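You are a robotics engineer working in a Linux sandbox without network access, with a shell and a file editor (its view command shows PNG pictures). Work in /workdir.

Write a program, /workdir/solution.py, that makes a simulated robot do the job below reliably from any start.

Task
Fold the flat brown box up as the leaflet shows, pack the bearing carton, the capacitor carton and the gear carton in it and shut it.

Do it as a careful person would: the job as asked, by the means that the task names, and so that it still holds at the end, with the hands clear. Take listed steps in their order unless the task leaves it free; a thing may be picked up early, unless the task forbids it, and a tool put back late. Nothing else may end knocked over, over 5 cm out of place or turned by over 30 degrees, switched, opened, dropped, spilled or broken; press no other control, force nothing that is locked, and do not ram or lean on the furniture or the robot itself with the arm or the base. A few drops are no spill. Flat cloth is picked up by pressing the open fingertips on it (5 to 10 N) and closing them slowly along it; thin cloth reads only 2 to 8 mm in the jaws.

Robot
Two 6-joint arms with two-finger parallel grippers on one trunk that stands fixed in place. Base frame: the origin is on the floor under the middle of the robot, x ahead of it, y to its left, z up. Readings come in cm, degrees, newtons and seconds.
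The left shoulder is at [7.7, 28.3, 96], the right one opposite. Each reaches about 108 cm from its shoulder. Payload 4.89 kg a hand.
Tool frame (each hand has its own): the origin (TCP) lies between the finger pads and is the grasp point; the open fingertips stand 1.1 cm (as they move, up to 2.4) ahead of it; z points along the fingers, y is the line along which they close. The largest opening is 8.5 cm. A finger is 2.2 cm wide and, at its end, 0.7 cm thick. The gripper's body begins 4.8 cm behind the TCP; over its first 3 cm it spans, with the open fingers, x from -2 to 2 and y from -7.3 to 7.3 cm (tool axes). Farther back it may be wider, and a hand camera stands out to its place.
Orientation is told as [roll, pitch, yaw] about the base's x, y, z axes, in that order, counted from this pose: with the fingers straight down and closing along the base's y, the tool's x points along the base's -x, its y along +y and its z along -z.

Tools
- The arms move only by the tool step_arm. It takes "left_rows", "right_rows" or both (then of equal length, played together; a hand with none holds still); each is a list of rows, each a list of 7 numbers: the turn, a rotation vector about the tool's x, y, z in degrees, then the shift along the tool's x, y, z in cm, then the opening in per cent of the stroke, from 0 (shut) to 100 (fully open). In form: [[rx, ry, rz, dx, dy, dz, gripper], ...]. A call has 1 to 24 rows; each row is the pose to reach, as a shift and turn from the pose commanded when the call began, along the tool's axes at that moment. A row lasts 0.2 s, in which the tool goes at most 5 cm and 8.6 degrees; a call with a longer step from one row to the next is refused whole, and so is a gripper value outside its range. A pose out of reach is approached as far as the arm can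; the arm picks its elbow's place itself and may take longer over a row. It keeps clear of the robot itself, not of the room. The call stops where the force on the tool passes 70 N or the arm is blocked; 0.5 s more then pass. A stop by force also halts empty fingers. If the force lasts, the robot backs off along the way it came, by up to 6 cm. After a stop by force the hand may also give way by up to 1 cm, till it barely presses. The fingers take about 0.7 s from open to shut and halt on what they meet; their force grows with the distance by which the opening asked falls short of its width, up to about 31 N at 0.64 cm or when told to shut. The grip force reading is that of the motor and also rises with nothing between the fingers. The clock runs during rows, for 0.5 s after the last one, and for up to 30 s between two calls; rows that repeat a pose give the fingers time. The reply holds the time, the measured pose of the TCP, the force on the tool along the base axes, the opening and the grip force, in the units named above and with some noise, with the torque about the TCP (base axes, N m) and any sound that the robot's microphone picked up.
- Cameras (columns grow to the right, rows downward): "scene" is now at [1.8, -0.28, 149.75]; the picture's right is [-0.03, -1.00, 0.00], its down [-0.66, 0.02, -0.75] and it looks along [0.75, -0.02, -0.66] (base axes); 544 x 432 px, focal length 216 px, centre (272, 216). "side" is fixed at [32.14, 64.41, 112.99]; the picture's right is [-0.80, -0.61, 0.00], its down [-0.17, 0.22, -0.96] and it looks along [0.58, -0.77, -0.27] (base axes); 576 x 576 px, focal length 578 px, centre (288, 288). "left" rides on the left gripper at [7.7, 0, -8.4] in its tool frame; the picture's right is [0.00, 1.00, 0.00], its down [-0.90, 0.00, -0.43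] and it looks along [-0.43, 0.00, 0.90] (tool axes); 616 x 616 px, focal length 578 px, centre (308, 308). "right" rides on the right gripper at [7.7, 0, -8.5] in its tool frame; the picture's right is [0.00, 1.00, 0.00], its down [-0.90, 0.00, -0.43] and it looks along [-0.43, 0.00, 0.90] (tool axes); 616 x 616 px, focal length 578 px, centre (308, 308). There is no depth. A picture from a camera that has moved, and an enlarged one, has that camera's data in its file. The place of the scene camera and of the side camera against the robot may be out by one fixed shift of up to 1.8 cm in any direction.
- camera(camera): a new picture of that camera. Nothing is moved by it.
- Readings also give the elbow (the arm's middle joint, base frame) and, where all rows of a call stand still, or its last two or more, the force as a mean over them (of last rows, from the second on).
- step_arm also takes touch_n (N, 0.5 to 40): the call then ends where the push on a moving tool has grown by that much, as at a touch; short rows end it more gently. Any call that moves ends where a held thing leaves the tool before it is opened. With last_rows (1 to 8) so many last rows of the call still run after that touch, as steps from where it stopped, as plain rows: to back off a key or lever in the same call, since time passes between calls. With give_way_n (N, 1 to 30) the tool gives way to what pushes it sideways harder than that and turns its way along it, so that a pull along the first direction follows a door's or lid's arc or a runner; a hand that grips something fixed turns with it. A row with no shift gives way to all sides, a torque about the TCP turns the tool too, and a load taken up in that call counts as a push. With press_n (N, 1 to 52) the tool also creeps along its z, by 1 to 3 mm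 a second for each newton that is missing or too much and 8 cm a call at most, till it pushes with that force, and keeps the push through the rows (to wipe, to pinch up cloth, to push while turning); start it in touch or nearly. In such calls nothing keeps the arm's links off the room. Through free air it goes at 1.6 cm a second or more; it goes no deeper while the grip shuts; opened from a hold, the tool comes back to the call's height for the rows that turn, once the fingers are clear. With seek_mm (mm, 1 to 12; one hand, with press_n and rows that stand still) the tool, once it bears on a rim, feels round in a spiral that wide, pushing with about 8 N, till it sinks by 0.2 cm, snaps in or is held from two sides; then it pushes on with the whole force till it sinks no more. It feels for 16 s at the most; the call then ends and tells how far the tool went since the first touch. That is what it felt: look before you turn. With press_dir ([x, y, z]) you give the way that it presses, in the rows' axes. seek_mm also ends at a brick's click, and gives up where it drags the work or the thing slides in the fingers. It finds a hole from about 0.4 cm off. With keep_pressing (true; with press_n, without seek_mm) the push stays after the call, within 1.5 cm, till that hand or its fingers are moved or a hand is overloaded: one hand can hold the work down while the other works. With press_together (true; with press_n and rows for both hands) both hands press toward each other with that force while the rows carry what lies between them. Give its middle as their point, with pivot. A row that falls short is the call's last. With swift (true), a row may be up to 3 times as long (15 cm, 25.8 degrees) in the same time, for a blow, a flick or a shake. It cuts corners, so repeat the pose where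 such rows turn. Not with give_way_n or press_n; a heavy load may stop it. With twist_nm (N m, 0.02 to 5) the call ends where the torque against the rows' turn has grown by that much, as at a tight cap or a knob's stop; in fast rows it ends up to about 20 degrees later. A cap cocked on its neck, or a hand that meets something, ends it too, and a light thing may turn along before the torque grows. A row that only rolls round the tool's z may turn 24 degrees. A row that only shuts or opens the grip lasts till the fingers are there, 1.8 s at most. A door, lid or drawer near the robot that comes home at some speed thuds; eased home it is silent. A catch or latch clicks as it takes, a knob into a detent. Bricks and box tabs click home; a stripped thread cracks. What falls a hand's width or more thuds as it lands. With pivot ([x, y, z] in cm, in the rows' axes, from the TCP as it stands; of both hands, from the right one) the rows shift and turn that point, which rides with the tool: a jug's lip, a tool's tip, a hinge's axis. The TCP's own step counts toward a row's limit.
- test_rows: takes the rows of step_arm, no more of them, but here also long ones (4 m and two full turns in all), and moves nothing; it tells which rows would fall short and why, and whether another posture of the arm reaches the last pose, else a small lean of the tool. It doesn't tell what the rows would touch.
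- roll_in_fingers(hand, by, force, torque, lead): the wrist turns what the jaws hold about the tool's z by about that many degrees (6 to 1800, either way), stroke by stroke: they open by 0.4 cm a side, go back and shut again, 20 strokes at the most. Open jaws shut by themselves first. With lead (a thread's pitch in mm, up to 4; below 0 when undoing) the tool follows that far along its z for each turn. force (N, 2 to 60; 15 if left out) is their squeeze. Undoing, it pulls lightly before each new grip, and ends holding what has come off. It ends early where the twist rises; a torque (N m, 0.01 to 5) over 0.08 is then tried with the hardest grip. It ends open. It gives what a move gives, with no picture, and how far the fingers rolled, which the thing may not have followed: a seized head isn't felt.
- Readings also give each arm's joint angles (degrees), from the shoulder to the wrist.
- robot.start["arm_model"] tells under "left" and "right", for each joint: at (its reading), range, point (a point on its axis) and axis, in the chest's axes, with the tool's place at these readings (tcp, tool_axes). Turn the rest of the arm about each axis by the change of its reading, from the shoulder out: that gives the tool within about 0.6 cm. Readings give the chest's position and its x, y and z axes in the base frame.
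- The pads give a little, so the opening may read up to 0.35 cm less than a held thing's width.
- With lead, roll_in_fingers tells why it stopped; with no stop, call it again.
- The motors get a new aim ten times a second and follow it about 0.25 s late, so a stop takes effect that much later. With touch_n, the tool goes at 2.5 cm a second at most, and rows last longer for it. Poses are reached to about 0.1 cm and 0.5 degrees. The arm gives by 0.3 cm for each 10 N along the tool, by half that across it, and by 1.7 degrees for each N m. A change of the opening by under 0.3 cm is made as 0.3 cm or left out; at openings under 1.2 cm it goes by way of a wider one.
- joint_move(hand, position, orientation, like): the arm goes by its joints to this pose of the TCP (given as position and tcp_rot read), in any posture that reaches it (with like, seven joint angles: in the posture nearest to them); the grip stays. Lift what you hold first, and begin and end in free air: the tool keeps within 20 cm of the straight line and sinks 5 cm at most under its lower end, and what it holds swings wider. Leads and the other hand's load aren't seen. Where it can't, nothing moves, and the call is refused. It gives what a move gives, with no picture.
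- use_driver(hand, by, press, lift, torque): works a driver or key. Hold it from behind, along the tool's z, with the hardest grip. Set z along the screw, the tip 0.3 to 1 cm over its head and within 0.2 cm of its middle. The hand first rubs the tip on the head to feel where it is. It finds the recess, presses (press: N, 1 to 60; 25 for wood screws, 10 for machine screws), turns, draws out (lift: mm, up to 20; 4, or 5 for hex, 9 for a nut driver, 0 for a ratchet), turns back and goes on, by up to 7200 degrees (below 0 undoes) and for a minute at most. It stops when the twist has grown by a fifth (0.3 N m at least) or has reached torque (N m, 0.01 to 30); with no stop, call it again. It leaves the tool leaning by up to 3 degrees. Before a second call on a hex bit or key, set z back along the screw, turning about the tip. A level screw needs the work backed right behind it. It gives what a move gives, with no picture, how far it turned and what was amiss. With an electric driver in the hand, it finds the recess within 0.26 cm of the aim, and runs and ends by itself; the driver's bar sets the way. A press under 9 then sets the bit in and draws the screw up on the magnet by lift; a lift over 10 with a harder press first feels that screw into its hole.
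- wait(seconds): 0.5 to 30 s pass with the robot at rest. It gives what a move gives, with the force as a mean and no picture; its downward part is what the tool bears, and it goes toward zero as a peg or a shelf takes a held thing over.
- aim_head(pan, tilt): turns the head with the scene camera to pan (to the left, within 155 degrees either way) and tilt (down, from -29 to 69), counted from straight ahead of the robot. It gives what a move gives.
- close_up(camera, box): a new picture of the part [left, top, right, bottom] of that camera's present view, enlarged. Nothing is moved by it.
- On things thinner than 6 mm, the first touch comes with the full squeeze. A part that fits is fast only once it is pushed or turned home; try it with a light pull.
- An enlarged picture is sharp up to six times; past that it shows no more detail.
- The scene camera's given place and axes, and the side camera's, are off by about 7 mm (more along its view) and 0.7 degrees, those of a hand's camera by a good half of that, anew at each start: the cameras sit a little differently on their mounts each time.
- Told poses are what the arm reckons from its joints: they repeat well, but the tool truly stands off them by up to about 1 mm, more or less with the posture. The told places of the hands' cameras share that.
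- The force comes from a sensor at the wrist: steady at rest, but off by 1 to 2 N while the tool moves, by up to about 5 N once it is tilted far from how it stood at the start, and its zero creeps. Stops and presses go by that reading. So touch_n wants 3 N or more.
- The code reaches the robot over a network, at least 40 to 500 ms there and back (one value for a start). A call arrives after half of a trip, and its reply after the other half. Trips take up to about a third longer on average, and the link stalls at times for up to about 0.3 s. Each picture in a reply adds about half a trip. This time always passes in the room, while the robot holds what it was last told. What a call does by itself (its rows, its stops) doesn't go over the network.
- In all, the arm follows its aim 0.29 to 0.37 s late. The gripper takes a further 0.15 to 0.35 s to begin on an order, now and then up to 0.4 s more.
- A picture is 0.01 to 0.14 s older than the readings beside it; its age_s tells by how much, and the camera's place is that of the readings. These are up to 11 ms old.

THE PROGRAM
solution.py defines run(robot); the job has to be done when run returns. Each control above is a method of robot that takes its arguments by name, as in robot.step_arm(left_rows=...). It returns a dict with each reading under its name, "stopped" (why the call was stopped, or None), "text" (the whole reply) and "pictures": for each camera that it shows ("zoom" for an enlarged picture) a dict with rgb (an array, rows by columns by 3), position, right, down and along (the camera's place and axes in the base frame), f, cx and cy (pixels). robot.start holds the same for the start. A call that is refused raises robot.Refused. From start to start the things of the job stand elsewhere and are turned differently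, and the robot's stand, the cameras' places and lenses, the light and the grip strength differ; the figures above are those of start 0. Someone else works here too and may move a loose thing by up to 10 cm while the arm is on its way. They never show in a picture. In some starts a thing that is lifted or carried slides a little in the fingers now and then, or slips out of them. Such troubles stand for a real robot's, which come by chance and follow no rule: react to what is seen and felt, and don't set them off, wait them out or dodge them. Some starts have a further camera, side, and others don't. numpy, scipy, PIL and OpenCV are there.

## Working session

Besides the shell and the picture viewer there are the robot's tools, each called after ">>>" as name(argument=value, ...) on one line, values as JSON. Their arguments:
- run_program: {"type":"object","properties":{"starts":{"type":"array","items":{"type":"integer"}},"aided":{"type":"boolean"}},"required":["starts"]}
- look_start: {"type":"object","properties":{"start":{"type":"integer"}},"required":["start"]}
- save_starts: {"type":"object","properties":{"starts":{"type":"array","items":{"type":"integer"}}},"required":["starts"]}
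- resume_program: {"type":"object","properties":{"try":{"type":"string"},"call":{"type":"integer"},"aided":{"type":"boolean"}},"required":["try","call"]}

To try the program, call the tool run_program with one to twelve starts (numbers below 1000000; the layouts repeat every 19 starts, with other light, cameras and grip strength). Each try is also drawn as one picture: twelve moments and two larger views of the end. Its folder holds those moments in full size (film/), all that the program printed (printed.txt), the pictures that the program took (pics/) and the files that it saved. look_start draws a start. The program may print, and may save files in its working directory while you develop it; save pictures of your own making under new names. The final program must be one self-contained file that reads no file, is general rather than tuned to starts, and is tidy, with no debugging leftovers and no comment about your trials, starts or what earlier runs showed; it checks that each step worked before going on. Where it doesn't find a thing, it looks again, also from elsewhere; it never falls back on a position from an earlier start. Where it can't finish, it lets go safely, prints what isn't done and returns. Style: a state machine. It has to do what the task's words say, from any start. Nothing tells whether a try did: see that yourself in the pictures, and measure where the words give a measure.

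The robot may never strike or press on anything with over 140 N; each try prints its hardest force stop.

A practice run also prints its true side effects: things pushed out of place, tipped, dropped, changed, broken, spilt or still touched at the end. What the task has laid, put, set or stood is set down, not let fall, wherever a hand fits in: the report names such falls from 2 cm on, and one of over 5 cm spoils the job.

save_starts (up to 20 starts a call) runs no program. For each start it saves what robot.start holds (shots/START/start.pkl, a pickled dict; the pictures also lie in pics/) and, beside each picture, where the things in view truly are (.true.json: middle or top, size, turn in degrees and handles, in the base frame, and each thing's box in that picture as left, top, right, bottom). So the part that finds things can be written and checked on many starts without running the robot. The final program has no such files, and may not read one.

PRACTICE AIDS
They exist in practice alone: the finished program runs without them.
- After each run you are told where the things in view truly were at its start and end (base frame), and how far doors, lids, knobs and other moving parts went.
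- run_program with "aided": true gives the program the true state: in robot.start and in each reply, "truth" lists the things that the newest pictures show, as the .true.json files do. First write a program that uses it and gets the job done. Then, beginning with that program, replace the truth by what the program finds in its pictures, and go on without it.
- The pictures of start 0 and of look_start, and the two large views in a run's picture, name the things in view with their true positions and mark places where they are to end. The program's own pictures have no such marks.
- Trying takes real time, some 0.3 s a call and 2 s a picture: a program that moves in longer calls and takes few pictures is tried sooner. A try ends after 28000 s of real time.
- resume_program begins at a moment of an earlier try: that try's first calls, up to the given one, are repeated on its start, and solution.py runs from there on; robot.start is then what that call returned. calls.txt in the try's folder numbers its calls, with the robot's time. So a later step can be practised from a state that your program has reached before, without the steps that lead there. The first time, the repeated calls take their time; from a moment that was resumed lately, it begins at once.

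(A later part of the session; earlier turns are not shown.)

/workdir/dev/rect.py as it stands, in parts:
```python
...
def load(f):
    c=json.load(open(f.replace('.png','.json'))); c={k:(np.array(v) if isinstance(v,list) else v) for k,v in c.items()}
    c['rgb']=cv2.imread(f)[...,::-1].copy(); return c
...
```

```bash
cd /workdir/dev; cat ../runs/029_start17/printed.txt | cut -c1-260 | head -120; ls ../runs/029_start17 ../runs/029_start17/pics | head -150
```

```text
== survey 0.0
== place_blank 14.0
     look [78.   9.4 76. ] 1.7 {} unseen []
bench t=25.9 | l tip[-0.   20.62  0.05] e[-0.    0.02  0.01] F[-0.71 -0.18  0.2 ] g0.0 | r tip[ -0.01 -34.7   -0.03] e[-0.   -0.01  0.  ] F[-0.3  -0.09  1.3 ] g0.0
[np.float64(76.04), np.float64(75.97)]
squeezed t=30.6 | l tip[ 0.  18.8  0.1] e[ 0.   -0.    0.05] F[-0.45  1.61 -0.4 ] g0.0 | r tip[ -0.02 -32.9    0.03] e[-0.02  0.   -0.02] F[ 0.04 -1.8   0.  ] g0.0
carried t=34.8 | l tip[-4.89 25.51  0.13] e[0.01 0.01 0.08] F[-0.11  2.9   0.1 ] g0.0 | r tip[ -6.51 -26.11   0.06] e[-0.   -0.05  0.01] F[ 0.19 -3.51 -0.1 ] g0.0
     look [72.3 15.9 76. ] 0.0 {} unseen []
== fold_sides 39.8
edge t=65.2 | l tip[-14.43   0.81  -0.08] e[ 0.   -0.18 -0.03] F[-0.4  0.   0.4] g0.0
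     look [72.8 15.9 76. ] -0.6 {'near side': 18} unseen []
swept t=105.9 | l tip[-6.93  0.84  2.03] e[-0.19 -0.16  0.2 ] F[-10.15   0.45   8.81] g0.0
     look [72.9 15.9 76. ] -1.1 {'near side': 88, 'near front ear': -17, 'near back ear': -17} unseen []
edge t=123.2 | l tip[14.5   0.94  0.2 ] e[-0.   -0.05  0.08] F[1.4  0.13 0.6 ] g0.0
     look [72.5 15.9 76. ] -0.1 {'far side': 19} unseen []
swept t=163.7 | l tip[7.01 0.97 2.28] e[ 0.23 -0.02  0.45] F[7.22 0.46 7.74] g0.0
     look [72.5 15.9 76. ] -0.0 {'far side': 87, 'far front ear': -12, 'far back ear': -12} unseen []
== fold_front_ears 168.5
     look [72.6 15.9 76. ] -0.1 {'near side': 89, 'near front ear': 91} unseen []
     look [72.5 15.9 76. ] 0.0 {'far side': 87, 'far front ear': 91} unseen []
== raise_front_wall 222.3
edge t=234.3 | l tip[ 0.09 18.89  0.09] e[ 0.08  0.   -0.03] F[-0.4  1.7  0.1] g0.0
     look [72.5 15.8 76. ] -0.1 {'inner wall': 0} unseen ['inner wall']
Trouble with raising the front wall: the inner wall stands at 0 degrees.
== raise_front_wall 239.0
     look [72.4 15.3 76. ] 0.0 {'inner wall': 21} unseen []
     look [72.5 15.1 76. ] -0.0 {'front wall': 48, 'inner wall': 50} unseen []
== lock_front_wall 281.1
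rolled t=296.0 | l tip[-4.8   7.55  2.76] e[ 0.18 -0.19  0.41] F[-2.37 -1.   11.14] g0.95 | r tip[ 0.16 -3.18  0.36] e[ 0.24 -0.39 -0.11] F[  0.81 -11.04  24.68] g0.0
pressed t=309.9 | l tip[-4.73  7.58  2.71] e[ 0.25 -0.16  0.36] F[1.79 1.25 0.29] g0.92 | r tip[5.65 7.73 5.5 ] e[ 0.14 -0.29 -0.37] F[-3.88 -7.15 22.16] g0.0
pressed t=312.3 | l tip[-4.7   7.64  2.7 ] e[ 0.27 -0.09  0.35] F[3.37 3.22 0.29] g0.95 | r tip[5.75 7.64 5.25] e[ 0.24 -0.39 -0.63] F[ -5.85 -12.77  38.65] g0.0
pressed t=314.6 | l tip[-4.7   7.66  2.69] e[ 0.27 -0.06  0.34] F[3.93 4.54 0.35] g1.0 | r tip[5.82 7.57 5.09] e[ 0.3  -0.47 -0.8 ] F[ -6.37 -15.67  47.63] g0.0
     look [72.6 14.8 76. ] 0.0 {'front wall': 90, 'inner wall': 179} unseen []
== fold_back_ears 321.5
     look [72.6 14.7 76. ] 0.0 {'far side': 88, 'far back ear': 91} unseen []
     look [72.6 14.7 76. ] 0.0 {'near side': 88, 'near back ear': 92} unseen []
== fold_lid_edges 368.2
Trouble with folding the lid's flap and wings: a panel's edge is not where it was seen.
== fold_lid_edges 392.9
     look [72.6 14.1 76. ] 0.0 {'front wall': 52, 'inner wall': 107, 'flap': 0} unseen []
edge t=428.3 | r tip[ -0.09 -32.72   0.21] e[-0.09 -0.    0.19] F[0.4 1.4 3.3] g0.0
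     look [72.6 14.1 76. ] 0.0 {'flap': 0} unseen []
Trouble with folding the lid's flap and wings: the flap stands at -0 degrees.
== fold_lid_edges 433.2
     look [72.6 14.3 76. ] 0.0 {} unseen []
edge t=467.9 | r tip[ -0.12 -32.7    0.22] e[-0.12  0.    0.2 ] F[0.2 0.1 2.8] g0.0
     look [72.7 14.3 76. ] 0.0 {'flap': 0} unseen []
Trouble with folding the lid's flap and wings: the flap stands at -0 degrees.
== fold_lid_edges 472.8
     look [72.7 14.5 76. ] 0.0 {} unseen []
edge t=506.9 | r tip[ -0.16 -32.85  -0.03] e[-0.15 -0.   -0.03] F[-2.3 -1.9  0.6] g0.0
     look [72.7 14.6 76. ] 0.0 {'flap': 20} unseen []
swept t=521.9 | r tip[ -0.15 -28.22   2.66] e[-0.14 -0.12 -0.01] F[-0.9  -3.54 -1.06] g0.0
     look [72.8 14.7 76. ] 0.1 {'flap': 58} unseen []
edge t=539.3 | r tip[-13.29 -19.38  -0.01] e[-0.    0.02  0.04] F[-3.2 -0.6 -1. ] g0.0
     look [73.  14.7 76. ] 0.6 {'near wing': 20} unseen []
swept t=558.0 | r tip[ -6.79 -22.96   1.23] e[-0.01  0.04  0.15] F[-3.46 -1.28  2.61] g0.0
     look [72.9 14.7 76. ] 1.1 {'near wing': 91} unseen []
edge t=575.8 | r tip[ 13.19 -19.4    0.04] e[0.   0.   0.05] F[ 1.29 -0.52 -0.4 ] g0.0
     look [72.8 14.6 76. ] 0.0 {'far wing': 18} unseen []
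swept t=594.5 | r tip[  6.8  -22.97   1.34] e[0.04 0.02 0.26] F[ 0.54 -1.4   3.49] g0.0
     look [72.8 14.6 76. ] -0.1 {'far wing': 89} unseen []
== raise_back_wall 599.3
     look [72.9 14.5 76. ] -0.1 {'front wall': 43, 'inner wall': 125, 'back wall': 0, 'lid': -1, 'near side': 91, 'far side': 91} unseen ['back wall']
Trouble with raising the back wall: the back wall stands at -0 degrees.
== raise_back_wall 629.7
     look [72.9 14.5 76. ] 0.0 {'inner wall': 107, 'back wall': 32, 'far side': 87} unseen []
     look [73.  14.3 76. ] 0.0 {'front wall': 35, 'inner wall': 128, 'back wall': 32, 'lid': -2, 'near side': 91, 'far side': 91} unseen ['back wall']
Trouble with raising the back wall: the back wall stands at 32 degrees.
== raise_back_wall 668.2
     look [73.  14.3 76. ] 0.0 {'front wall': 41, 'inner wall': 107, 'near side': 89, 'far side': 87} unseen []
     look [73.2 14.1 76. ] 0.1 {'front wall': 35, 'inner wall': 128, 'back wall': 32, 'lid': -2, 'near side': 91, 'far side': 91} unseen ['back wall']
Trouble with raising the back wall: the back wall stands at 32 degrees.
== raise_back_wall 705.2
     look [73.2 14.1 76. ] 0.0 {'inner wall': 107, 'near side': 89, 'far side': 87} unseen []
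     look [73.2 13.9 76. ] -0.5 {'inner wall': 128, 'back wall': 32, 'lid': -1, 'near side': 91, 'far side': 91} unseen ['back wall']
Trouble with raising the back wall: the back wall stands at 32 degrees.
== raise_back_wall 743.8
     look [73.2 13.9 76. ] -0.4 {'inner wall': 107, 'near side': 89, 'far side': 87} unseen []
     look [73.3 13.8 76. ] -1.1 {'inner wall': 128, 'back wall': 32, 'lid': -1, 'near side': 91, 'far side': 91} unseen ['back wall']
Trouble with raising the back wall: the back wall stands at 32 degrees.
Not done: raising the back wall, packing the cartons, shutting the lid, taking the hands away.
../runs/029_start17:
calls.txt
film
film.png
looks.pkl
pics
printed.txt
solution.py

../runs/029_start17/pics:
000_left.json
000_left.png
000_right.json
000_right.png
000_scene.json
000_scene.png
000_side.json
000_side.png
002_zoom.json
002_zoom.png
003_zoom.json
003_zoom.png
006_left.json
006_left.png
007_right.json
007_right.png
010_left.json
010_left.png
011_right.json
011_right.png
013_left.json
013_left.png
014_right.json
014_right.png
017_zoom.json
017_zoom.png
018_left.json
018_left.png
030_zoom.json
030_zoom.png
031_left.json
031_left.png
049_zoom.json
049_zoom.png
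050_left.json
050_left.png
059_zoom.json
059_zoom.png
060_left.json
060_left.png
071_zoom.json
071_zoom.png
072_left.json
072_left.png
081_zoom.json
081_zoom.png
082_left.json
082_left.png
095_zoom.json
095_zoom.png
096_left.json
096_left.png
108_zoom.json
108_zoom.png
109_left.json
109_left.png
118_zoom.json
118_zoom.png
119_left.json
119_left.png
124_zoom.json
124_zoom.png
125_left.json
125_left.png
138_zoom.json
138_zoom.png
139_left.json
139_left.png
157_zoom.json
157_zoom.png
158_left.json
158_left.png
171_zoom.json
171_zoom.png
172_right.json
172_right.png
180_zoom.json
180_zoom.png
181_right.json
181_right.png
197_zoom.json
197_zoom.png
198_left.json
198_left.png
213_zoom.json
213_zoom.png
214_right.json
214_right.png
218_zoom.json
218_zoom.png
219_left.json
219_left.png
233_zoom.json
233_zoom.png
234_right.json
234_right.png
239_zoom.json
239_zoom.png
240_left.json
240_left.png
254_zoom.json
254_zoom.png
255_right.json
255_right.png
262_zoom.json
262_zoom.png
263_right.json
263_right.png
272_zoom.json
272_zoom.png
273_right.json
273_right.png
280_zoom.json
280_zoom.png
281_right.json
281_right.png
290_zoom.json
290_zoom.png
291_right.json
291_right.png
299_zoom.json
299_zoom.png
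300_right.json
300_right.png
315_zoom.json
315_zoom.png
316_right.json
316_right.png
320_zoom.json
320_zoom.png
321_left.json
321_left.png
336_zoom.json
336_zoom.png
337_right.json
337_right.png
341_zoom.json
341_zoom.png
342_left.json
342_left.png
```

```bash
cd /workdir; cat dev/mont.py; cat runs/029_start5/calls.txt | sed -n 150,260p | cut -c1-120 | grep -n -i -E "camera|close" ; ls runs/029_start5/pics | grep png | tail -30; cat dev/old/fold.py | sed -n 1,400p | grep -n "def " 
```

```text
import sys,glob
from PIL import Image,ImageDraw
def mont(files,out='/workdir/m1.png',cols=3,size=None):
    ims=[Image.open(f).convert('RGB') for f in files]
    if size: ims=[i.resize((size,int(size*i.size[1]/i.size[0])),Image.LANCZOS) for i in ims]
    w=max(i.size[0] for i in ims);h=max(i.size[1] for i in ims)
    rows=(len(ims)+cols-1)//cols
    W=Image.new('RGB',(w*min(cols,len(ims)),h*rows))
    for k,i in enumerate(ims):
        ImageDraw.Draw(i).text((3,3),files[k].split('/')[-1],fill=(255,255,0))
        W.paste(i,((k%cols)*w,(k//cols)*h))
    W.save(out)
if __name__=='__main__':
    a=sys.argv[1:]
    mont(a[2:],cols=int(a[0]),size=int(a[1]) or None)
3:152 327.0 s close_up
4:153 327.1 s camera
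16:165 355.8 s close_up
17:166 355.9 s camera
21:170 363.9 s close_up
22:171 364.0 s camera
33:182 397.5 s close_up
34:183 397.6 s camera
46:195 423.2 s close_up
47:196 423.4 s camera
62:211 458.8 s close_up
63:212 458.9 s camera
78:227 494.6 s close_up
79:228 494.7 s camera
94:243 530.5 s close_up
95:244 530.7 s camera
114_zoom.png
115_left.png
124_zoom.png
125_left.png
135_zoom.png
136_left.png
144_zoom.png
145_left.png
157_zoom.png
158_left.png
169_zoom.png
170_left.png
179_zoom.png
180_left.png
185_zoom.png
186_left.png
199_zoom.png
200_left.png
205_zoom.png
206_left.png
219_zoom.png
220_left.png
233_zoom.png
234_left.png
250_zoom.png
251_left.png
267_zoom.png
268_left.png
285_zoom.png
286_left.png
11:    def __init__(self, point, out, length, up=Z):
14:    def along(self, angle):
17:    def ahead(self, angle):
21:    def pushed(self, angle, depth=1.4):
28:    def back(self, angle, radius):
33:def sprung_back(angle):
39:    def __init__(self, robot):
44:    def go(self, hand, *poses, **options):
48:    def at(self, hand):
51:    def way(self, hand, goal, height):
60:    def travel(self, hand, goal, height=9.0):
67:    def hold_down(self, hand, point, axes, force=26):
73:    def pry_up(self, hand, crease, axes, squeeze=0.75, angle=52):
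90:    def sweep(self, hand, crease, axes, rest, angle, hold=0):
92:        def pose(a):
104:    def slide_blank(self, goal):
126:    def side_crease(self, side, v=1.0):
129:    def fold_side(self, side):
136:    def fold_ear(self, hand, side, end, wall, axes, angle=165):
140:        def pose(a):
150:    def raise_front_wall(self):
155:    def right_side(self, hand, side, axes):
163:    def inner_crease(wall, roll):
168:    def sweep_front_wall(self):
169:        def lead(wall, roll):
181:    def roll_front_wall(self):
184:        def jaws(roll):
191:        def wide(v, z):
201:    def lock_tabs(self):
211:    def on_front_wall(self, lean=35):
216:    def hold(self, hand, pose, force):
222:    def wing_crease(self, side, v=-23.0):
225:    def flap_crease(self):
228:    def raise_back_wall(self):
233:        def swung(angle, gap=0.0):
247:    def behind_lid(wall, lid, reach, lean):
253:    def lower_lid(self):
254:        def through(*states):
```

```bash
cd /workdir; P=runs/029_start5/pics; python3 dev/mont.py 2 760 $P/219_zoom.png $P/220_left.png $P/233_zoom.png $P/234_left.png; sed -n 160,212p dev/old/fold.py
```

```text
        self.go(hand, home, *[home] * 5, clear, clear.moved(4 * Z), pace=0.6)

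    @staticmethod
    def inner_crease(wall, roll):
        """The inner wall's crease when the front wall stands at wall and is rolled over by roll degrees."""
        outer = Crease(vec(0, 8.15, HALF), V, 4.8)
        return Crease(outer.point + 4.8 * outer.along(wall) + 0.69 * outer.along(wall + max(roll / 4, roll - 90)), V, 4.56)

    def sweep_front_wall(self):
        def lead(wall, roll):
            crease = self.inner_crease(wall, roll)
            return tip_against(crease.pushed(wall + roll), attitude(), crease.ahead(max(wall + roll, 90)))

        states = ((0, 16), (4, 45), (18, 72), (55, 75), (88, 80), (90, 105))
        way = [lead(*state) for a, b in zip(states, states[1:]) for state in np.linspace(a, b, 5)[1:]]
        self.travel(LEFT, lead(*states[0]).moved(1.3 * V), height=6)
        self.go(LEFT, lead(*states[0]), *way, *way[-1:] * 5, pace=0.9)
        show(self, 'over', [LEFT]); self.peek('over')  #DEV
        self.go(LEFT, *way[::-1][:13], way[-13].moved(3 * V + 5 * Z), pace=1.5)
        self.peek('rest')  #DEV

    def roll_front_wall(self):
        aside = -5 * U

        def jaws(roll):
            inner = self.inner_crease(90, roll).back(90 + roll, np.interp(roll, [65, 130, 180], [2.5, 3.3, 2.6]))
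            outer = vec(0, np.interp(roll, [130, 180], [7.95, 8.2]), min(3.6, inner[2]))
            span = inner - outer
            lean = np.degrees(np.arctan2(span[2], -span[1]))
            return tip_at(outer + aside, attitude(0, lean, V), np.linalg.norm(span), finger=1)

        def wide(v, z):
            return tip_at(vec(0, v, z) + aside, attitude(0, 55, V), STROKE, finger=1)

        self.travel(LEFT, wide(16.6, 4.6), height=9)
        self.go(LEFT, wide(12.5, 1.7), wide(10.3, 1.9), wide(7.95, 3.6), pace=0.9)
        show(self, 'up', [LEFT]); self.peek('up')  #DEV
        way = [jaws(roll) for roll in steps(57, 180, 7)]
        self.go(LEFT, *way, way[-1].opened(0), way[-1].opened(0), pace=0.5)
        show(self, 'shut', [LEFT]); self.peek('shut')  #DEV

    def lock_tabs(self):
        axes = attitude(90, 42, -V)
        self.travel(RIGHT, tip_at(vec(5.5, 0, 8), axes), height=8)
        wall = (self.box.inverse() @ self.arms.measured(LEFT)).place[1]
        self.go(RIGHT, tip_at(vec(5.5, wall - 0.4, 6.3) - 1.1 * axes[:, 0], axes), pace=0.5, touch_n=8)
        show(self, 'over'); self.peek()  #DEV
        print(self.arms.feel(RIGHT, -1.8 * Z, force=4, pace=0.2)); show(self, 'touch'); self.peek()  #DEV
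        for f in (15, 28, 40):  #DEV
            self.arms.press(RIGHT, f); show(self, 'pressed'); self.peek()  #DEV

    def on_front_wall(self, lean=35):
        """The left hand's pose with the end of its fingers on the front wall's outer top corner."""
```

View /workdir/m1.png

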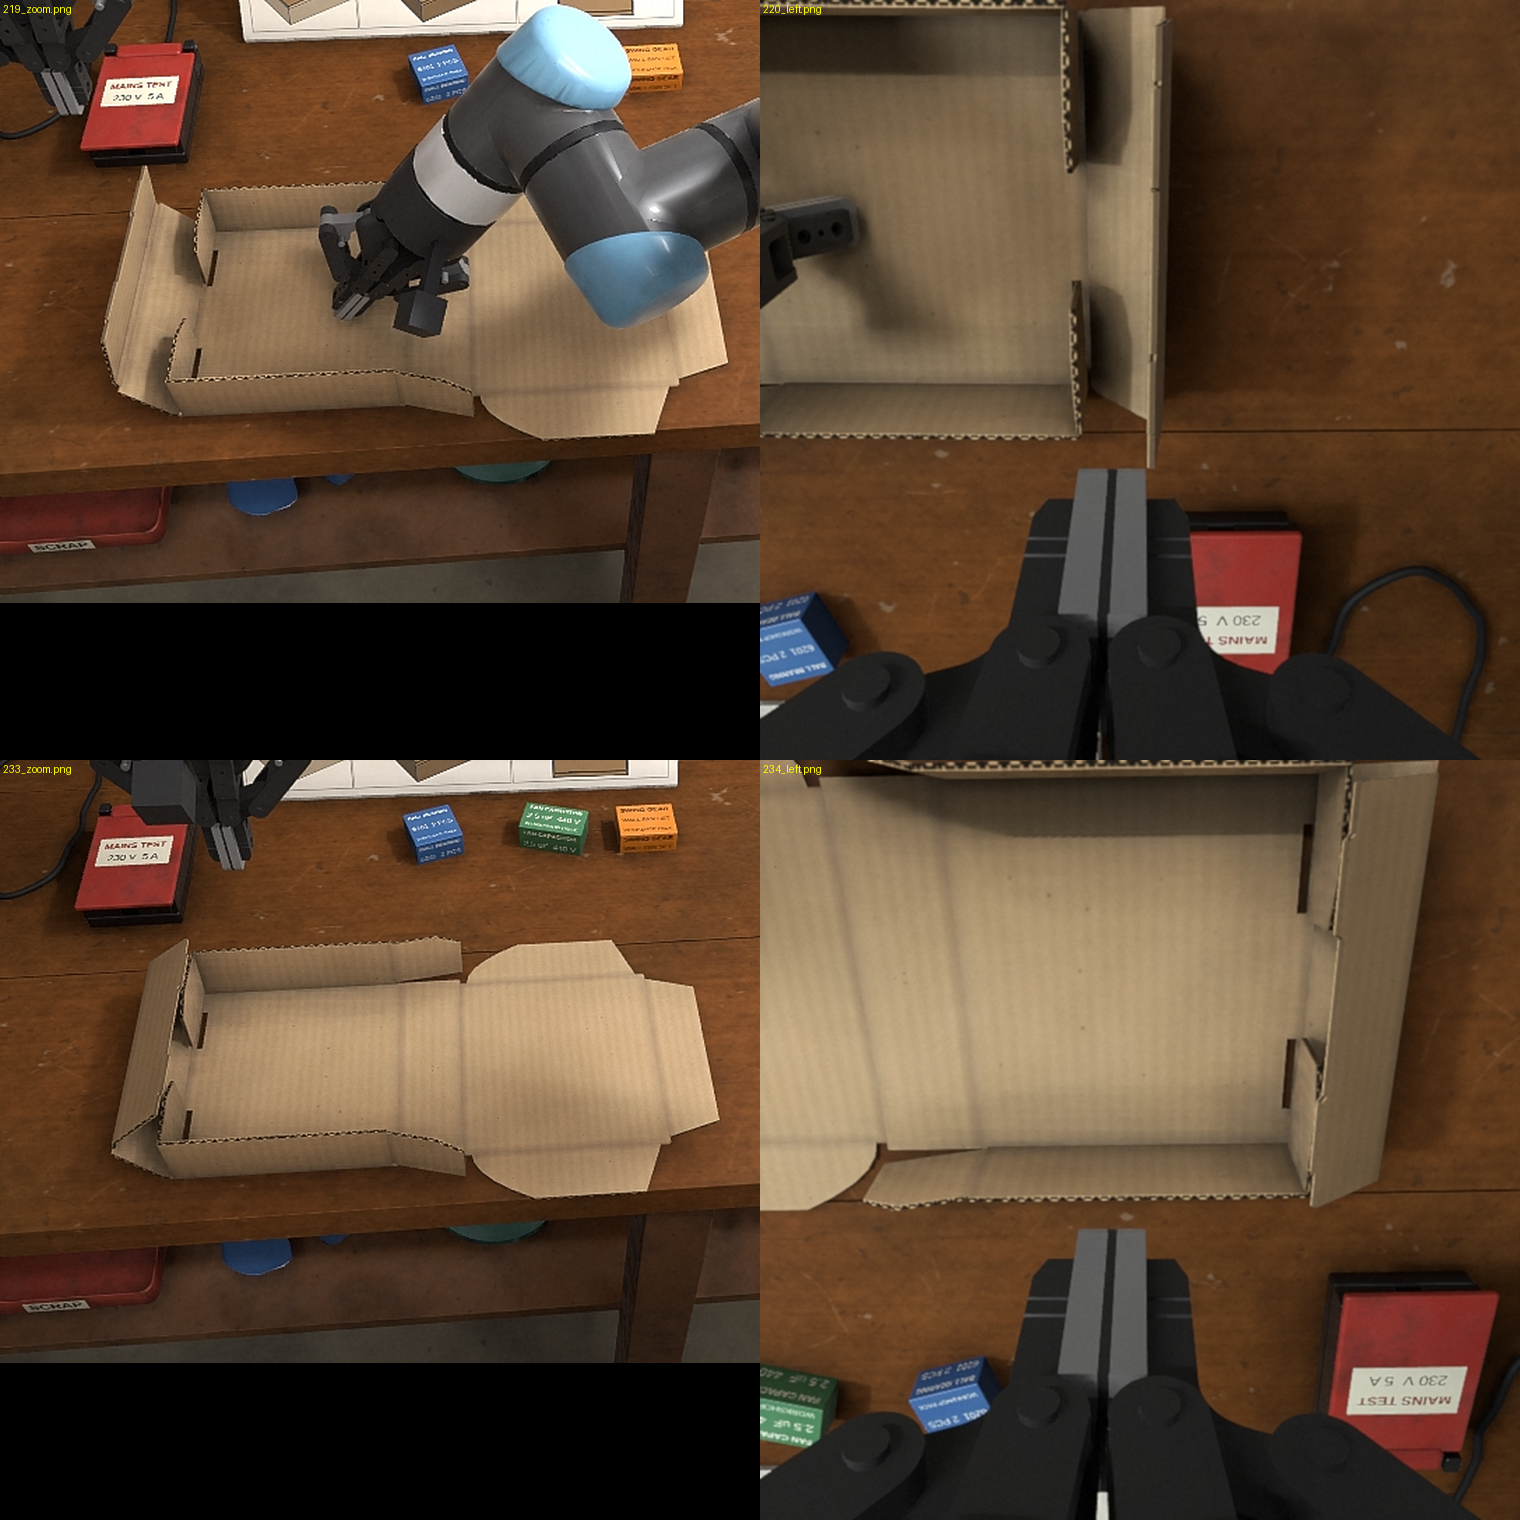

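```bash
cd /workdir; cat runs/026_start0/printed.txt | cut -c1-330 | tail -22; python3 - <<'E'
import pickle
for run in ('029_start17','029_start5'):
    L=pickle.load(open(f'runs/{run}/looks.pkl','rb'))['log']
    for l in L:
        if l['state'] in ('lock_front_wall','fold_back_ears','raise_front_wall','fold_lid_edges'):
            T={}
            for v in l['views']: T.update(v['T'])
            print(run,l['state'],l['views'][0]['reading']['clock'],{k:round(T[k]['now'],1) for k in ('front wall','wall top','inner wall','right side','left side','right front ear','left front ear') if k in T}, T.get('flat brown box',{}).get('centre'))
print(T.keys()); print(T['inner wall']); print(T['flat brown box'])
E
```

```text
     > resumed box[ 0.7 -0.2  0.1] yaw 0.0 tilt 0 nS=87 fS=86 nFE=93 fFE=90 nBE=-13 fBE=-10 FW=48 WT=17 IW=32 unseen:FLAP,nW,fW
up t=233.0 | l tip[-5.    5.67  6.95] e[ 0.    0.16 -0.13] F[ 0.36  4.8  -2.7 ] g8.55
     > up box[0.  0.  0.1] yaw 0.0 tilt 0 nS=87 fS=86 nFE=93 fFE=91 nBE=-13 fBE=-10 FW=90 WT=17 IW=31 unseen:FLAP,nW,fW
shut t=240.1 | l tip[-4.87  7.51  2.83] e[ 0.11 -0.24  0.48] F[-0.97 -5.63  8.9 ] g0.93
     > shut box[ 0.1 -0.2  0.1] yaw 0.0 tilt 0 nS=88 fS=88 fFE=90 nBE=-13 fBE=-10 FW=90 WT=61 IW=119 unseen:nFE,FLAP,nW
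over t=249.6 | l tip[-4.84  7.6   2.81] e[ 0.15 -0.15  0.46] F[-1.68 -2.12  9.  ] g0.93 | r tip[5.44 8.06 7.06] e[-0.06  0.05  0.02] F[-0.19 -1.5  -0.2 ] g0.0
     >  box[ 0.1 -0.2  0.2] yaw 0.0 tilt 0 nS=88 fS=88 fFE=90 nBE=-13 fBE=-10 FW=90 WT=61 IW=119 unseen:nFE,FLAP,nW
True
touch t=252.0 | l tip[-4.84  7.59  2.82] e[ 0.15 -0.16  0.47] F[ 0.  -0.3  0.5] g0.93 | r tip[5.51 8.06 5.96] e[0.01 0.05 0.  ] F[-0.28 -2.    0.3 ] g0.0
     >  box[ 0.1 -0.2  0.2] yaw 0.0 tilt 0 nS=88 fS=88 fFE=90 nBE=-13 fBE=-10 FW=90 WT=61 IW=119 unseen:nFE,FLAP,nW
pressed t=254.5 | l tip[-4.84  7.62  2.81] e[ 0.15 -0.13  0.46] F[1.46 0.26 0.43] g0.93 | r tip[5.56 7.98 5.82] e[ 0.05 -0.04 -0.15] F[-1.84 -4.33 12.85] g0.0
     >  box[ 0.1 -0.2  0.2] yaw 0.0 tilt 0 nS=88 fS=88 fFE=90 nBE=-13 fBE=-10 FW=90 WT=61 IW=118 BW=-1 unseen:nFE,FLAP,nW
pressed t=257.1 | l tip[-4.83  7.69  2.82] e[ 0.16 -0.06  0.47] F[2.55 2.06 0.46] g0.96 | r tip[5.66 7.84 5.49] e[ 0.14 -0.2  -0.49] F[-3.28 -7.18 25.01] g0.0
     >  box[ 0.1 -0.1  0.4] yaw 0.0 tilt 2 nS=88 fS=88 fFE=90 nBE=-13 fBE=-10 FW=90 WT=63 IW=116 BW=-1 unseen:nFE,FLAP,nW
   NOTE 259.6 ['heard: click, click']
pressed t=259.6 | l tip[-4.82  7.68  2.82] e[ 0.17 -0.06  0.47] F[3.72 3.11 0.38] g1.0 | r tip[5.75 7.69 5.18] e[ 0.22 -0.36 -0.82] F[ -6.45 -10.84  36.55] g0.0
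     >  box[ 0.2 -0.1  0.4] yaw 1.0 tilt 2 nS=89 fS=89 fFE=90 nBE=-13 fBE=-10 FW=90 WT=81 IW=100 BW=-2 LID=-1 unseen:nFE,FLAP,nW
029_start17 raise_front_wall 239.0 {'front wall': -0.0, 'wall top': 3.1, 'right side': 88.6, 'left side': 86.9, 'right front ear': 91.2, 'left front ear': 91.3} [72.5, 15.8, 76.1]
029_start17 raise_front_wall 246.6 {'front wall': 0.1, 'wall top': 3.1, 'inner wall': 18.1, 'right side': 88.5, 'left side': 86.8, 'right front ear': 91.1, 'left front ear': 91.2} [72.4, 15.3, 76.1]
029_start17 raise_front_wall 281.1 {'front wall': 48.1, 'wall top': 21.9, 'inner wall': 27.9, 'right side': 88.5, 'left side': 86.8, 'right front ear': 91.1, 'left front ear': 91.3} [72.5, 15.1, 76.1]
029_start17 lock_front_wall 321.5 {'front wall': 89.8, 'wall top': 71.1, 'inner wall': 107.6, 'right side': 88.5, 'left side': 88.5, 'left front ear': 89.6} [72.6, 14.8, 76.2]
029_start17 fold_back_ears 350.5 {'front wall': 90.5, 'wall top': 71.0, 'inner wall': 107.8, 'right side': 88.5, 'left side': 88.4, 'right front ear': 90.1, 'left front ear': 90.4} [72.6, 14.7, 76.1]
029_start17 fold_back_ears 368.2 {'front wall': 90.5, 'wall top': 71.0, 'inner wall': 107.8, 'right side': 88.4, 'left side': 88.4, 'right front ear': 90.1, 'left front ear': 90.4} [72.6, 14.7, 76.1]
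029_start17 fold_lid_edges 402.9 {'front wall': 51.8, 'wall top': 41.8, 'inner wall': 65.4, 'right side': 88.4, 'left side': 87.1, 'right front ear': 89.4, 'left front ear': 88.7} [72.6, 14.1, 76.2]
029_start17 fold_lid_edges 433.2 {'right side': 88.4, 'left side': 87.1, 'right front ear': 89.4, 'left front ear': 88.7} [72.6, 14.1, 76.2]
029_start17 fold_lid_edges 441.9 {'front wall': 51.6, 'wall top': 41.8, 'inner wall': 65.3, 'right side': 88.4, 'left side': 87.0, 'right front ear': 89.4, 'left front ear': 88.7} [72.6, 14.3, 76.2]
029_start17 fold_lid_edges 472.8 {'right side': 88.3, 'left side': 87.0, 'right front ear': 89.4, 'left front ear': 88.7} [72.7, 14.3, 76.2]
029_start17 fold_lid_edges 481.3 {'front wall': 51.6, 'wall top': 41.7, 'inner wall': 65.3, 'right side': 88.3, 'left side': 87.0, 'right front ear': 89.4, 'left front ear': 88.7} [72.7, 14.5, 76.2]
029_start17 fold_lid_edges 511.8 {'right side': 88.3, 'left side': 87.0, 'right front ear': 89.4, 'left front ear': 88.7} [72.7, 14.6, 76.2]
029_start17 fold_lid_edges 526.4 {'right side': 88.3, 'left side': 87.0, 'right front ear': 89.4, 'left front ear': 88.7} [72.8, 14.7, 76.2]
029_start17 fold_lid_edges 544.1 {'right side': 88.3, 'left side': 87.0, 'right front ear': 89.4, 'left front ear': 88.7} [73.0, 14.7, 76.2]
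029_start17 fold_lid_edges 562.9 {'right side': 88.3, 'left side': 86.9, 'right front ear': 89.4, 'left front ear': 88.6} [72.9, 14.7, 76.2]
029_start17 fold_lid_edges 580.6 {'right side': 88.3, 'left side': 86.9, 'right front ear': 89.4, 'left front ear': 88.6} [72.8, 14.6, 76.2]
029_start17 fold_lid_edges 599.3 {'right side': 88.3, 'left side': 86.9, 'right front ear': 89.3, 'left front ear': 88.6} [72.8, 14.6, 76.2]
029_start5 raise_front_wall 318.8 {'front wall': -0.0, 'wall top': -0.0, 'right side': 88.2, 'left side': 86.0, 'right front ear': 91.1, 'left front ear': 91.5} [55.2, 16.4, 76.1]
029_start5 raise_front_wall 326.9 {'front wall': 0.2, 'wall top': -0.0, 'inner wall': -0.0, 'right side': 88.1, 'left side': 85.9, 'right front ear': 91.1, 'left front ear': 91.5} [55.1, 15.9, 76.1]
029_start5 raise_front_wall 355.7 {'front wall': -0.0, 'wall top': 2.8, 'right side': 88.1, 'left side': 85.9, 'right front ear': 91.1, 'left front ear': 91.4} [55.2, 15.8, 76.1]
029_start5 raise_front_wall 363.8 {'front wall': 0.0, 'wall top': 2.8, 'inner wall': 18.0, 'right side': 88.1, 'left side': 85.9, 'right front ear': 91.0, 'left front ear': 91.4} [55.1, 15.3, 76.1]
029_start5 raise_front_wall 397.5 {'front wall': 48.0, 'wall top': 20.7, 'inner wall': 27.4, 'right side': 88.0, 'left side': 85.8, 'right front ear': 91.2, 'left front ear': 91.5} [55.2, 15.1, 76.1]
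029_start5 lock_front_wall 423.2 {'front wall': 51.1, 'wall top': 51.6, 'inner wall': 38.3, 'right side': 88.2, 'left side': 86.1, 'right front ear': 88.9, 'left front ear': 88.7} [55.1, 15.4, 76.1]
029_start5 lock_front_wall 458.8 {'front wall': 51.6, 'wall top': 51.7, 'inner wall': 40.1, 'right side': 88.1, 'left side': 86.1, 'right front ear': 88.9, 'left front ear': 88.4} [55.0, 15.3, 76.2]
029_start5 lock_front_wall 494.5 {'front wall': 51.9, 'wall top': 51.7, 'inner wall': 40.3, 'right side': 88.1, 'left side': 86.1, 'right front ear': 88.8, 'left front ear': 88.3} [54.9, 15.5, 76.1]
029_start5 lock_front_wall 530.5 {'front wall': 52.1, 'wall top': 52.1, 'inner wall': 40.3, 'right side': 88.1, 'left side': 86.1, 'right front ear': 88.9, 'left front ear': 88.0} [54.8, 15.5, 76.1]
dict_keys(['flat brown box', 'bearing carton', 'inside', 'capacitor carton', 'gear carton', 'inner wall', 'wall top', 'left side', 'right side', 'left front ear', 'right front ear', 'front wall', 'left back ear', 'right back ear', 'back wall', 'lid flap'])
{'name': 'flat brown box inner wall', 'centre': [54.8, 24.5, 82.0], 'handles': [[54.8, 23.3, 82.9]], 'moves': 'turns', 'axis': [1.0, 0.01, 0.0], 'pivot': [54.7, 26.5, 80.6], 'now': 40.3, 'shut_open': [90.0, 0.0]}
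{'name': 'flat brown box', 'centre': [54.8, 15.5, 76.1], 'size': [17.3, 16.3, 0.3], 'yaw': -180.0, 'tilt': 0, 'foot_top_z': [76.0, 76.3]}
```

```bash
cd /workdir; cat runs/024_start0/printed.txt | cut -c1-330 | tail -14; echo; cat runs/025_start0/printed.txt | cut -c1-330 | tail -24;  echo; cat runs/027_start0/printed.txt | cut -c1-330 | head -14
```

```text
     > over box[ 0.  -0.1  0.1] yaw 0.0 tilt 0 nS=87 fS=86 nFE=93 fFE=92 nBE=-13 fBE=-10 FW=91 WT=37 IW=61 unseen:FLAP,nW,fW
     > rest box[ 0.  -0.1  0.1] yaw 0.0 tilt 0 nS=87 fS=86 nFE=93 fFE=90 nBE=-13 fBE=-10 FW=48 WT=17 IW=32 unseen:FLAP,nW,fW
up t=234.0 | l tip[0.   5.55 7.04] e[ 0.01  0.08 -0.04] F[-0.74  5.19 -2.5 ] g8.55
     > up box[ 0.  -0.1  0.1] yaw 0.0 tilt 0 nS=87 fS=86 nFE=93 fFE=91 nBE=-13 fBE=-10 FW=90 WT=17 IW=31 unseen:FLAP,nW,fW
roll t=236.9 | l tip[0.02 6.51 4.65] e[0.02 0.07 0.15] F[0.08 2.1  4.6 ] g3.51
     > roll box[ 0.  -0.3  0.1] yaw -1.0 tilt 0 nS=87 fS=86 nFE=97 fFE=95 nBE=-13 fBE=-10 FW=91 WT=35 IW=54 unseen:FLAP,nW,fW
roll t=238.7 | l tip[0.01 6.45 4.06] e[0.01 0.02 0.25] F[0.39 1.4  4.8 ] g2.89
     > roll box[ 0.  -0.3  0.1] yaw -1.0 tilt 0 nS=87 fS=85 nFE=96 fFE=94 nBE=-13 fBE=-10 FW=91 WT=46 IW=71 unseen:FLAP,nW,fW
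roll t=241.1 | l tip[0.07 6.79 3.32] e[0.06 0.05 0.59] F[-1.34  4.89 11.3 ] g2.29
     > roll box[ 0.  -0.3  0.1] yaw -1.0 tilt 0 nS=87 fS=86 nFE=93 fFE=92 nBE=-13 fBE=-10 FW=91 WT=50 IW=93 unseen:FLAP,nW,fW
roll t=243.7 | l tip[0.09 7.5  2.59] e[ 0.08 -0.09  0.94] F[-0.5 -0.4 18.3] g0.93
     > roll box[ 0.  -0.3  0.1] yaw -1.0 tilt 0 nS=88 fS=88 nFE=90 fFE=90 nBE=-13 fBE=-10 FW=90 WT=60 IW=120 unseen:FLAP,nW,fW
shut t=244.8 | l tip[0.09 7.5  2.58] e[ 0.08 -0.09  0.93] F[-0.92 -0.36 18.15] g0.93
     > shut box[ 0.  -0.3  0.1] yaw -1.0 tilt 0 nS=88 fS=88 nFE=90 fFE=90 nBE=-13 fBE=-10 FW=90 WT=60 IW=120 unseen:FLAP,nW,fW

     > resumed box[ 0.7 -0.4  0.1] yaw -1.0 tilt 0 nS=88 fS=88 nFE=90 fFE=90 nBE=-13 fBE=-10 FW=90 WT=60 IW=119 unseen:FLAP,nW,fW
Traceback (most recent call last):
  File "solution.py", line 471, in run
    j.travel(RIGHT, tip_at(vec(5.5, 7.6, 6.8), axes), height=8)
    ~~~~~~~~^^^^^^^^^^^^^^^^^^^^^^^^^^^^^^^^^^^^^^^^^^^^^^^^^^^
  File "solution.py", line 277, in travel
    self.arms.go(hand, last, pace=0.5, touch_n=8)
    ~~~~~~~~~~~~^^^^^^^^^^^^^^^^^^^^^^^^^^^^^^^^^
  File "solution.py", line 177, in go
    raise Trouble(f"the {hand} arm was stopped: {stopped}")
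<run_path>.Trouble: the right arm was stopped: stopped in row 2 (right hand): the force on the tool changed by as much as was asked (hand on the other arm); the commanded pose now lies on the row's line, as far along as the tool got

     > resumed box[ 0.9 -0.3  0.4] yaw 1.0 tilt 2 nS=89 fS=89 nFE=90 fFE=90 nBE=-13 fBE=-10 FW=90 WT=81 IW=100 BW=-2 LID=-1 unseen:FLAP,nW,fW
['stopped', 'clock', 'left_position', 'left_tcp_rot', 'left_wrist_force', 'left_moment', 'left_finger_gap', 'left_grip_force', 'left_joint angles', 'left_elbow', 'right_position', 'right_tcp_rot', 'right_wrist_force', 'right_still pressing with', 'right_moment', 'right_finger_gap', 'right_grip_force', 'right_joint angles', 'righ
open t=264.6 | l tip[-4.83  7.93  2.86] e[0.01 0.02 0.  ] F[-0.11 -0.34  0.29] g3.03 | r tip[5.43 8.05 1.33] e[-0.26  0.42 -3.82] F[ 0.13 -1.29 -0.13] g0.0
     >  box[1.01 1.09 0.2 ] yaw 7.0 tilt 0 nS=89 fS=89 nFE=90 fFE=90 nBE=-13 fBE=-10 FW=89 WT=84 IW=95 unseen:FLAP,nW,fW
     >  box[1.11 1.09 0.2 ] yaw 7.0 tilt 0 nS=89 fS=89 nFE=90 fFE=90 nBE=-13 fBE=-10 FW=89 WT=84 IW=95 unseen:FLAP,nW,fW
     >  box[1.11 1.09 0.2 ] yaw 7.0 tilt 0 nFE=90 fFE=90 nBE=-13 fBE=-10 FW=89 WT=84 IW=95 unseen:nS,fS,FLAP
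held t=280.3 | l tip[-0.03  8.01  5.06] e[-0.03  0.02 -0.09] F[-4.71  1.62 18.55] g0.0 | r tip[  0.25 -13.22  12.06] e[-0.08  0.01  0.06] F[-0.13 -0.36 -0.63] g0.0
     >  box[0.  0.  0.2] yaw 7.0 tilt 0 nS=89 fS=89 nFE=90 fFE=90 nBE=-13 fBE=-10 FW=90 WT=84 IW=95 unseen:FLAP,nW,fW
ear t=292.4 | r tip[ 6.35 -4.32  1.51] e[-0.05 -0.02  0.03] F[-1.3  -0.12  0.23] g0.0
     > max box[-0.01 -0.1   0.2 ] yaw 7.0 tilt 0 nS=89 fS=89 nFE=91 fFE=91 nBE=-12 fBE=166 FW=90 WT=84 IW=95 unseen:LID,FLAP,nW
     > ear box[-0.01 -0.1   0.2 ] yaw 7.0 tilt 0 nS=89 fS=89 nFE=91 fFE=91 fBE=93 FW=90 WT=84 IW=95 unseen:nBE,FLAP,nW
ear t=309.0 | r tip[-6.34 -4.33  1.47] e[ 0.04 -0.02 -0.01] F[ 0.3  -1.   -0.65] g0.0
     > max box[-0.01 -0.1   0.2 ] yaw 7.0 tilt 0 nS=89 fS=89 nFE=91 fFE=91 nBE=165 fBE=93 FW=90 WT=84 IW=95 unseen:LID,FLAP,fW
     > ear box[-0.01 -0.1   0.2 ] yaw 7.0 tilt 0 nS=89 fS=89 nFE=91 fFE=91 nBE=92 fBE=93 FW=90 WT=84 IW=95 unseen:LID,FLAP,fW
```

```bash
cd /workdir; grep -n -E " 281\.[0-9] s| 280\.[0-9] s" runs/029_start17/calls.txt; python3 - <<'E'
import pickle,json,glob
L=pickle.load(open('runs/029_start17/looks.pkl','rb'))['log']
print(L[5]['views'][1]['reading'].keys())
for s in range(19):
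    T={}
    for f in glob.glob(f'shots/{s}/pics/*.true.json'):
        d=json.load(open(f))
        for t in (d if isinstance(d,list) else d['things']): T[t['name']]=t
    if s==0: print(T.keys())
    print(s,[(n[:14],t['centre'][:2],t.get('size'),t.get('yaw')) for n,t in T.items() if 'box' not in n and 'carton' not in n and 'centre' in t and t['centre'][1]>15 and n!='inside'])
E
grep -n "mean" dev/old/*.py dev/lib.py | head
```

```text
109:109 281.1 s step_arm
110:110 281.3 s close_up
111:111 281.4 s camera
dict_keys(['stopped', 'clock', 'left_position', 'left_tcp_rot', 'left_wrist_force', 'left_moment', 'left_finger_gap', 'left_grip_force', 'left_joint angles', 'left_elbow', 'right_position', 'right_tcp_rot', 'right_wrist_force', 'right_still pressing with', 'right_moment', 'right_finger_gap', 'right_grip_force', 'right_joint angles', 'right_elbow', "left joints allow a turn about the tool's z of", 'chest position', 'chest axes', 'head pan, tilt'])
dict_keys(['flat brown box', 'bearing carton', 'flat brown box inside', 'capacitor carton', 'gear carton', 'flat brown box right lid wing', 'flat brown box right back ear', 'flat brown box lid', 'flat brown box lid flap', 'flat brown box right front ear', 'flat brown box back wall', 'flat brown box right side', 'test block lid', 'flat brown box inner wall', 'flat brown box wall top', 'quick-connect test block'])
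0 [('test block lid', [97.3, 35.0], None, None), ('quick-connect ', [98.0, 35.0], [8.0, 12.0, 4.2], -90.0)]
1 []
2 [('test block lid', [97.3, 40.0], None, None), ('quick-connect ', [98.0, 40.0], [8.0, 12.0, 4.2], -90.0)]
3 []
4 [('test block lid', [82.3, 45.0], None, None)]
5 []
6 []
7 [('test block lid', [87.3, 40.0], None, None), ('quick-connect ', [88.0, 40.0], [8.0, 12.0, 4.2], -90.0)]
8 [('test block lid', [87.3, 35.0], None, None), ('quick-connect ', [88.0, 35.0], [8.0, 12.0, 4.2], -90.0)]
9 [('test block lid', [82.3, 45.0], None, None)]
10 []
11 []
12 []
13 [('test block lid', [97.3, 30.0], None, None), ('quick-connect ', [98.0, 30.0], [8.0, 12.0, 4.2], -90.0)]
14 [('test block lid', [92.3, 35.0], None, None)]
15 []
16 []
17 []
18 [('test block lid', [82.3, 30.0], None, None), ('quick-connect ', [83.0, 30.0], [8.0, 12.0, 4.2], -90.0)]
dev/old/core.py:122:        return np.array(self.reading.get(hand + "_mean force", self.reading[hand + "_wrist_force"]))
dev/lib.py:18:    def F(s,h): return np.array(s.last.get(h+'_mean force',s.last[h+'_wrist_force']))
```

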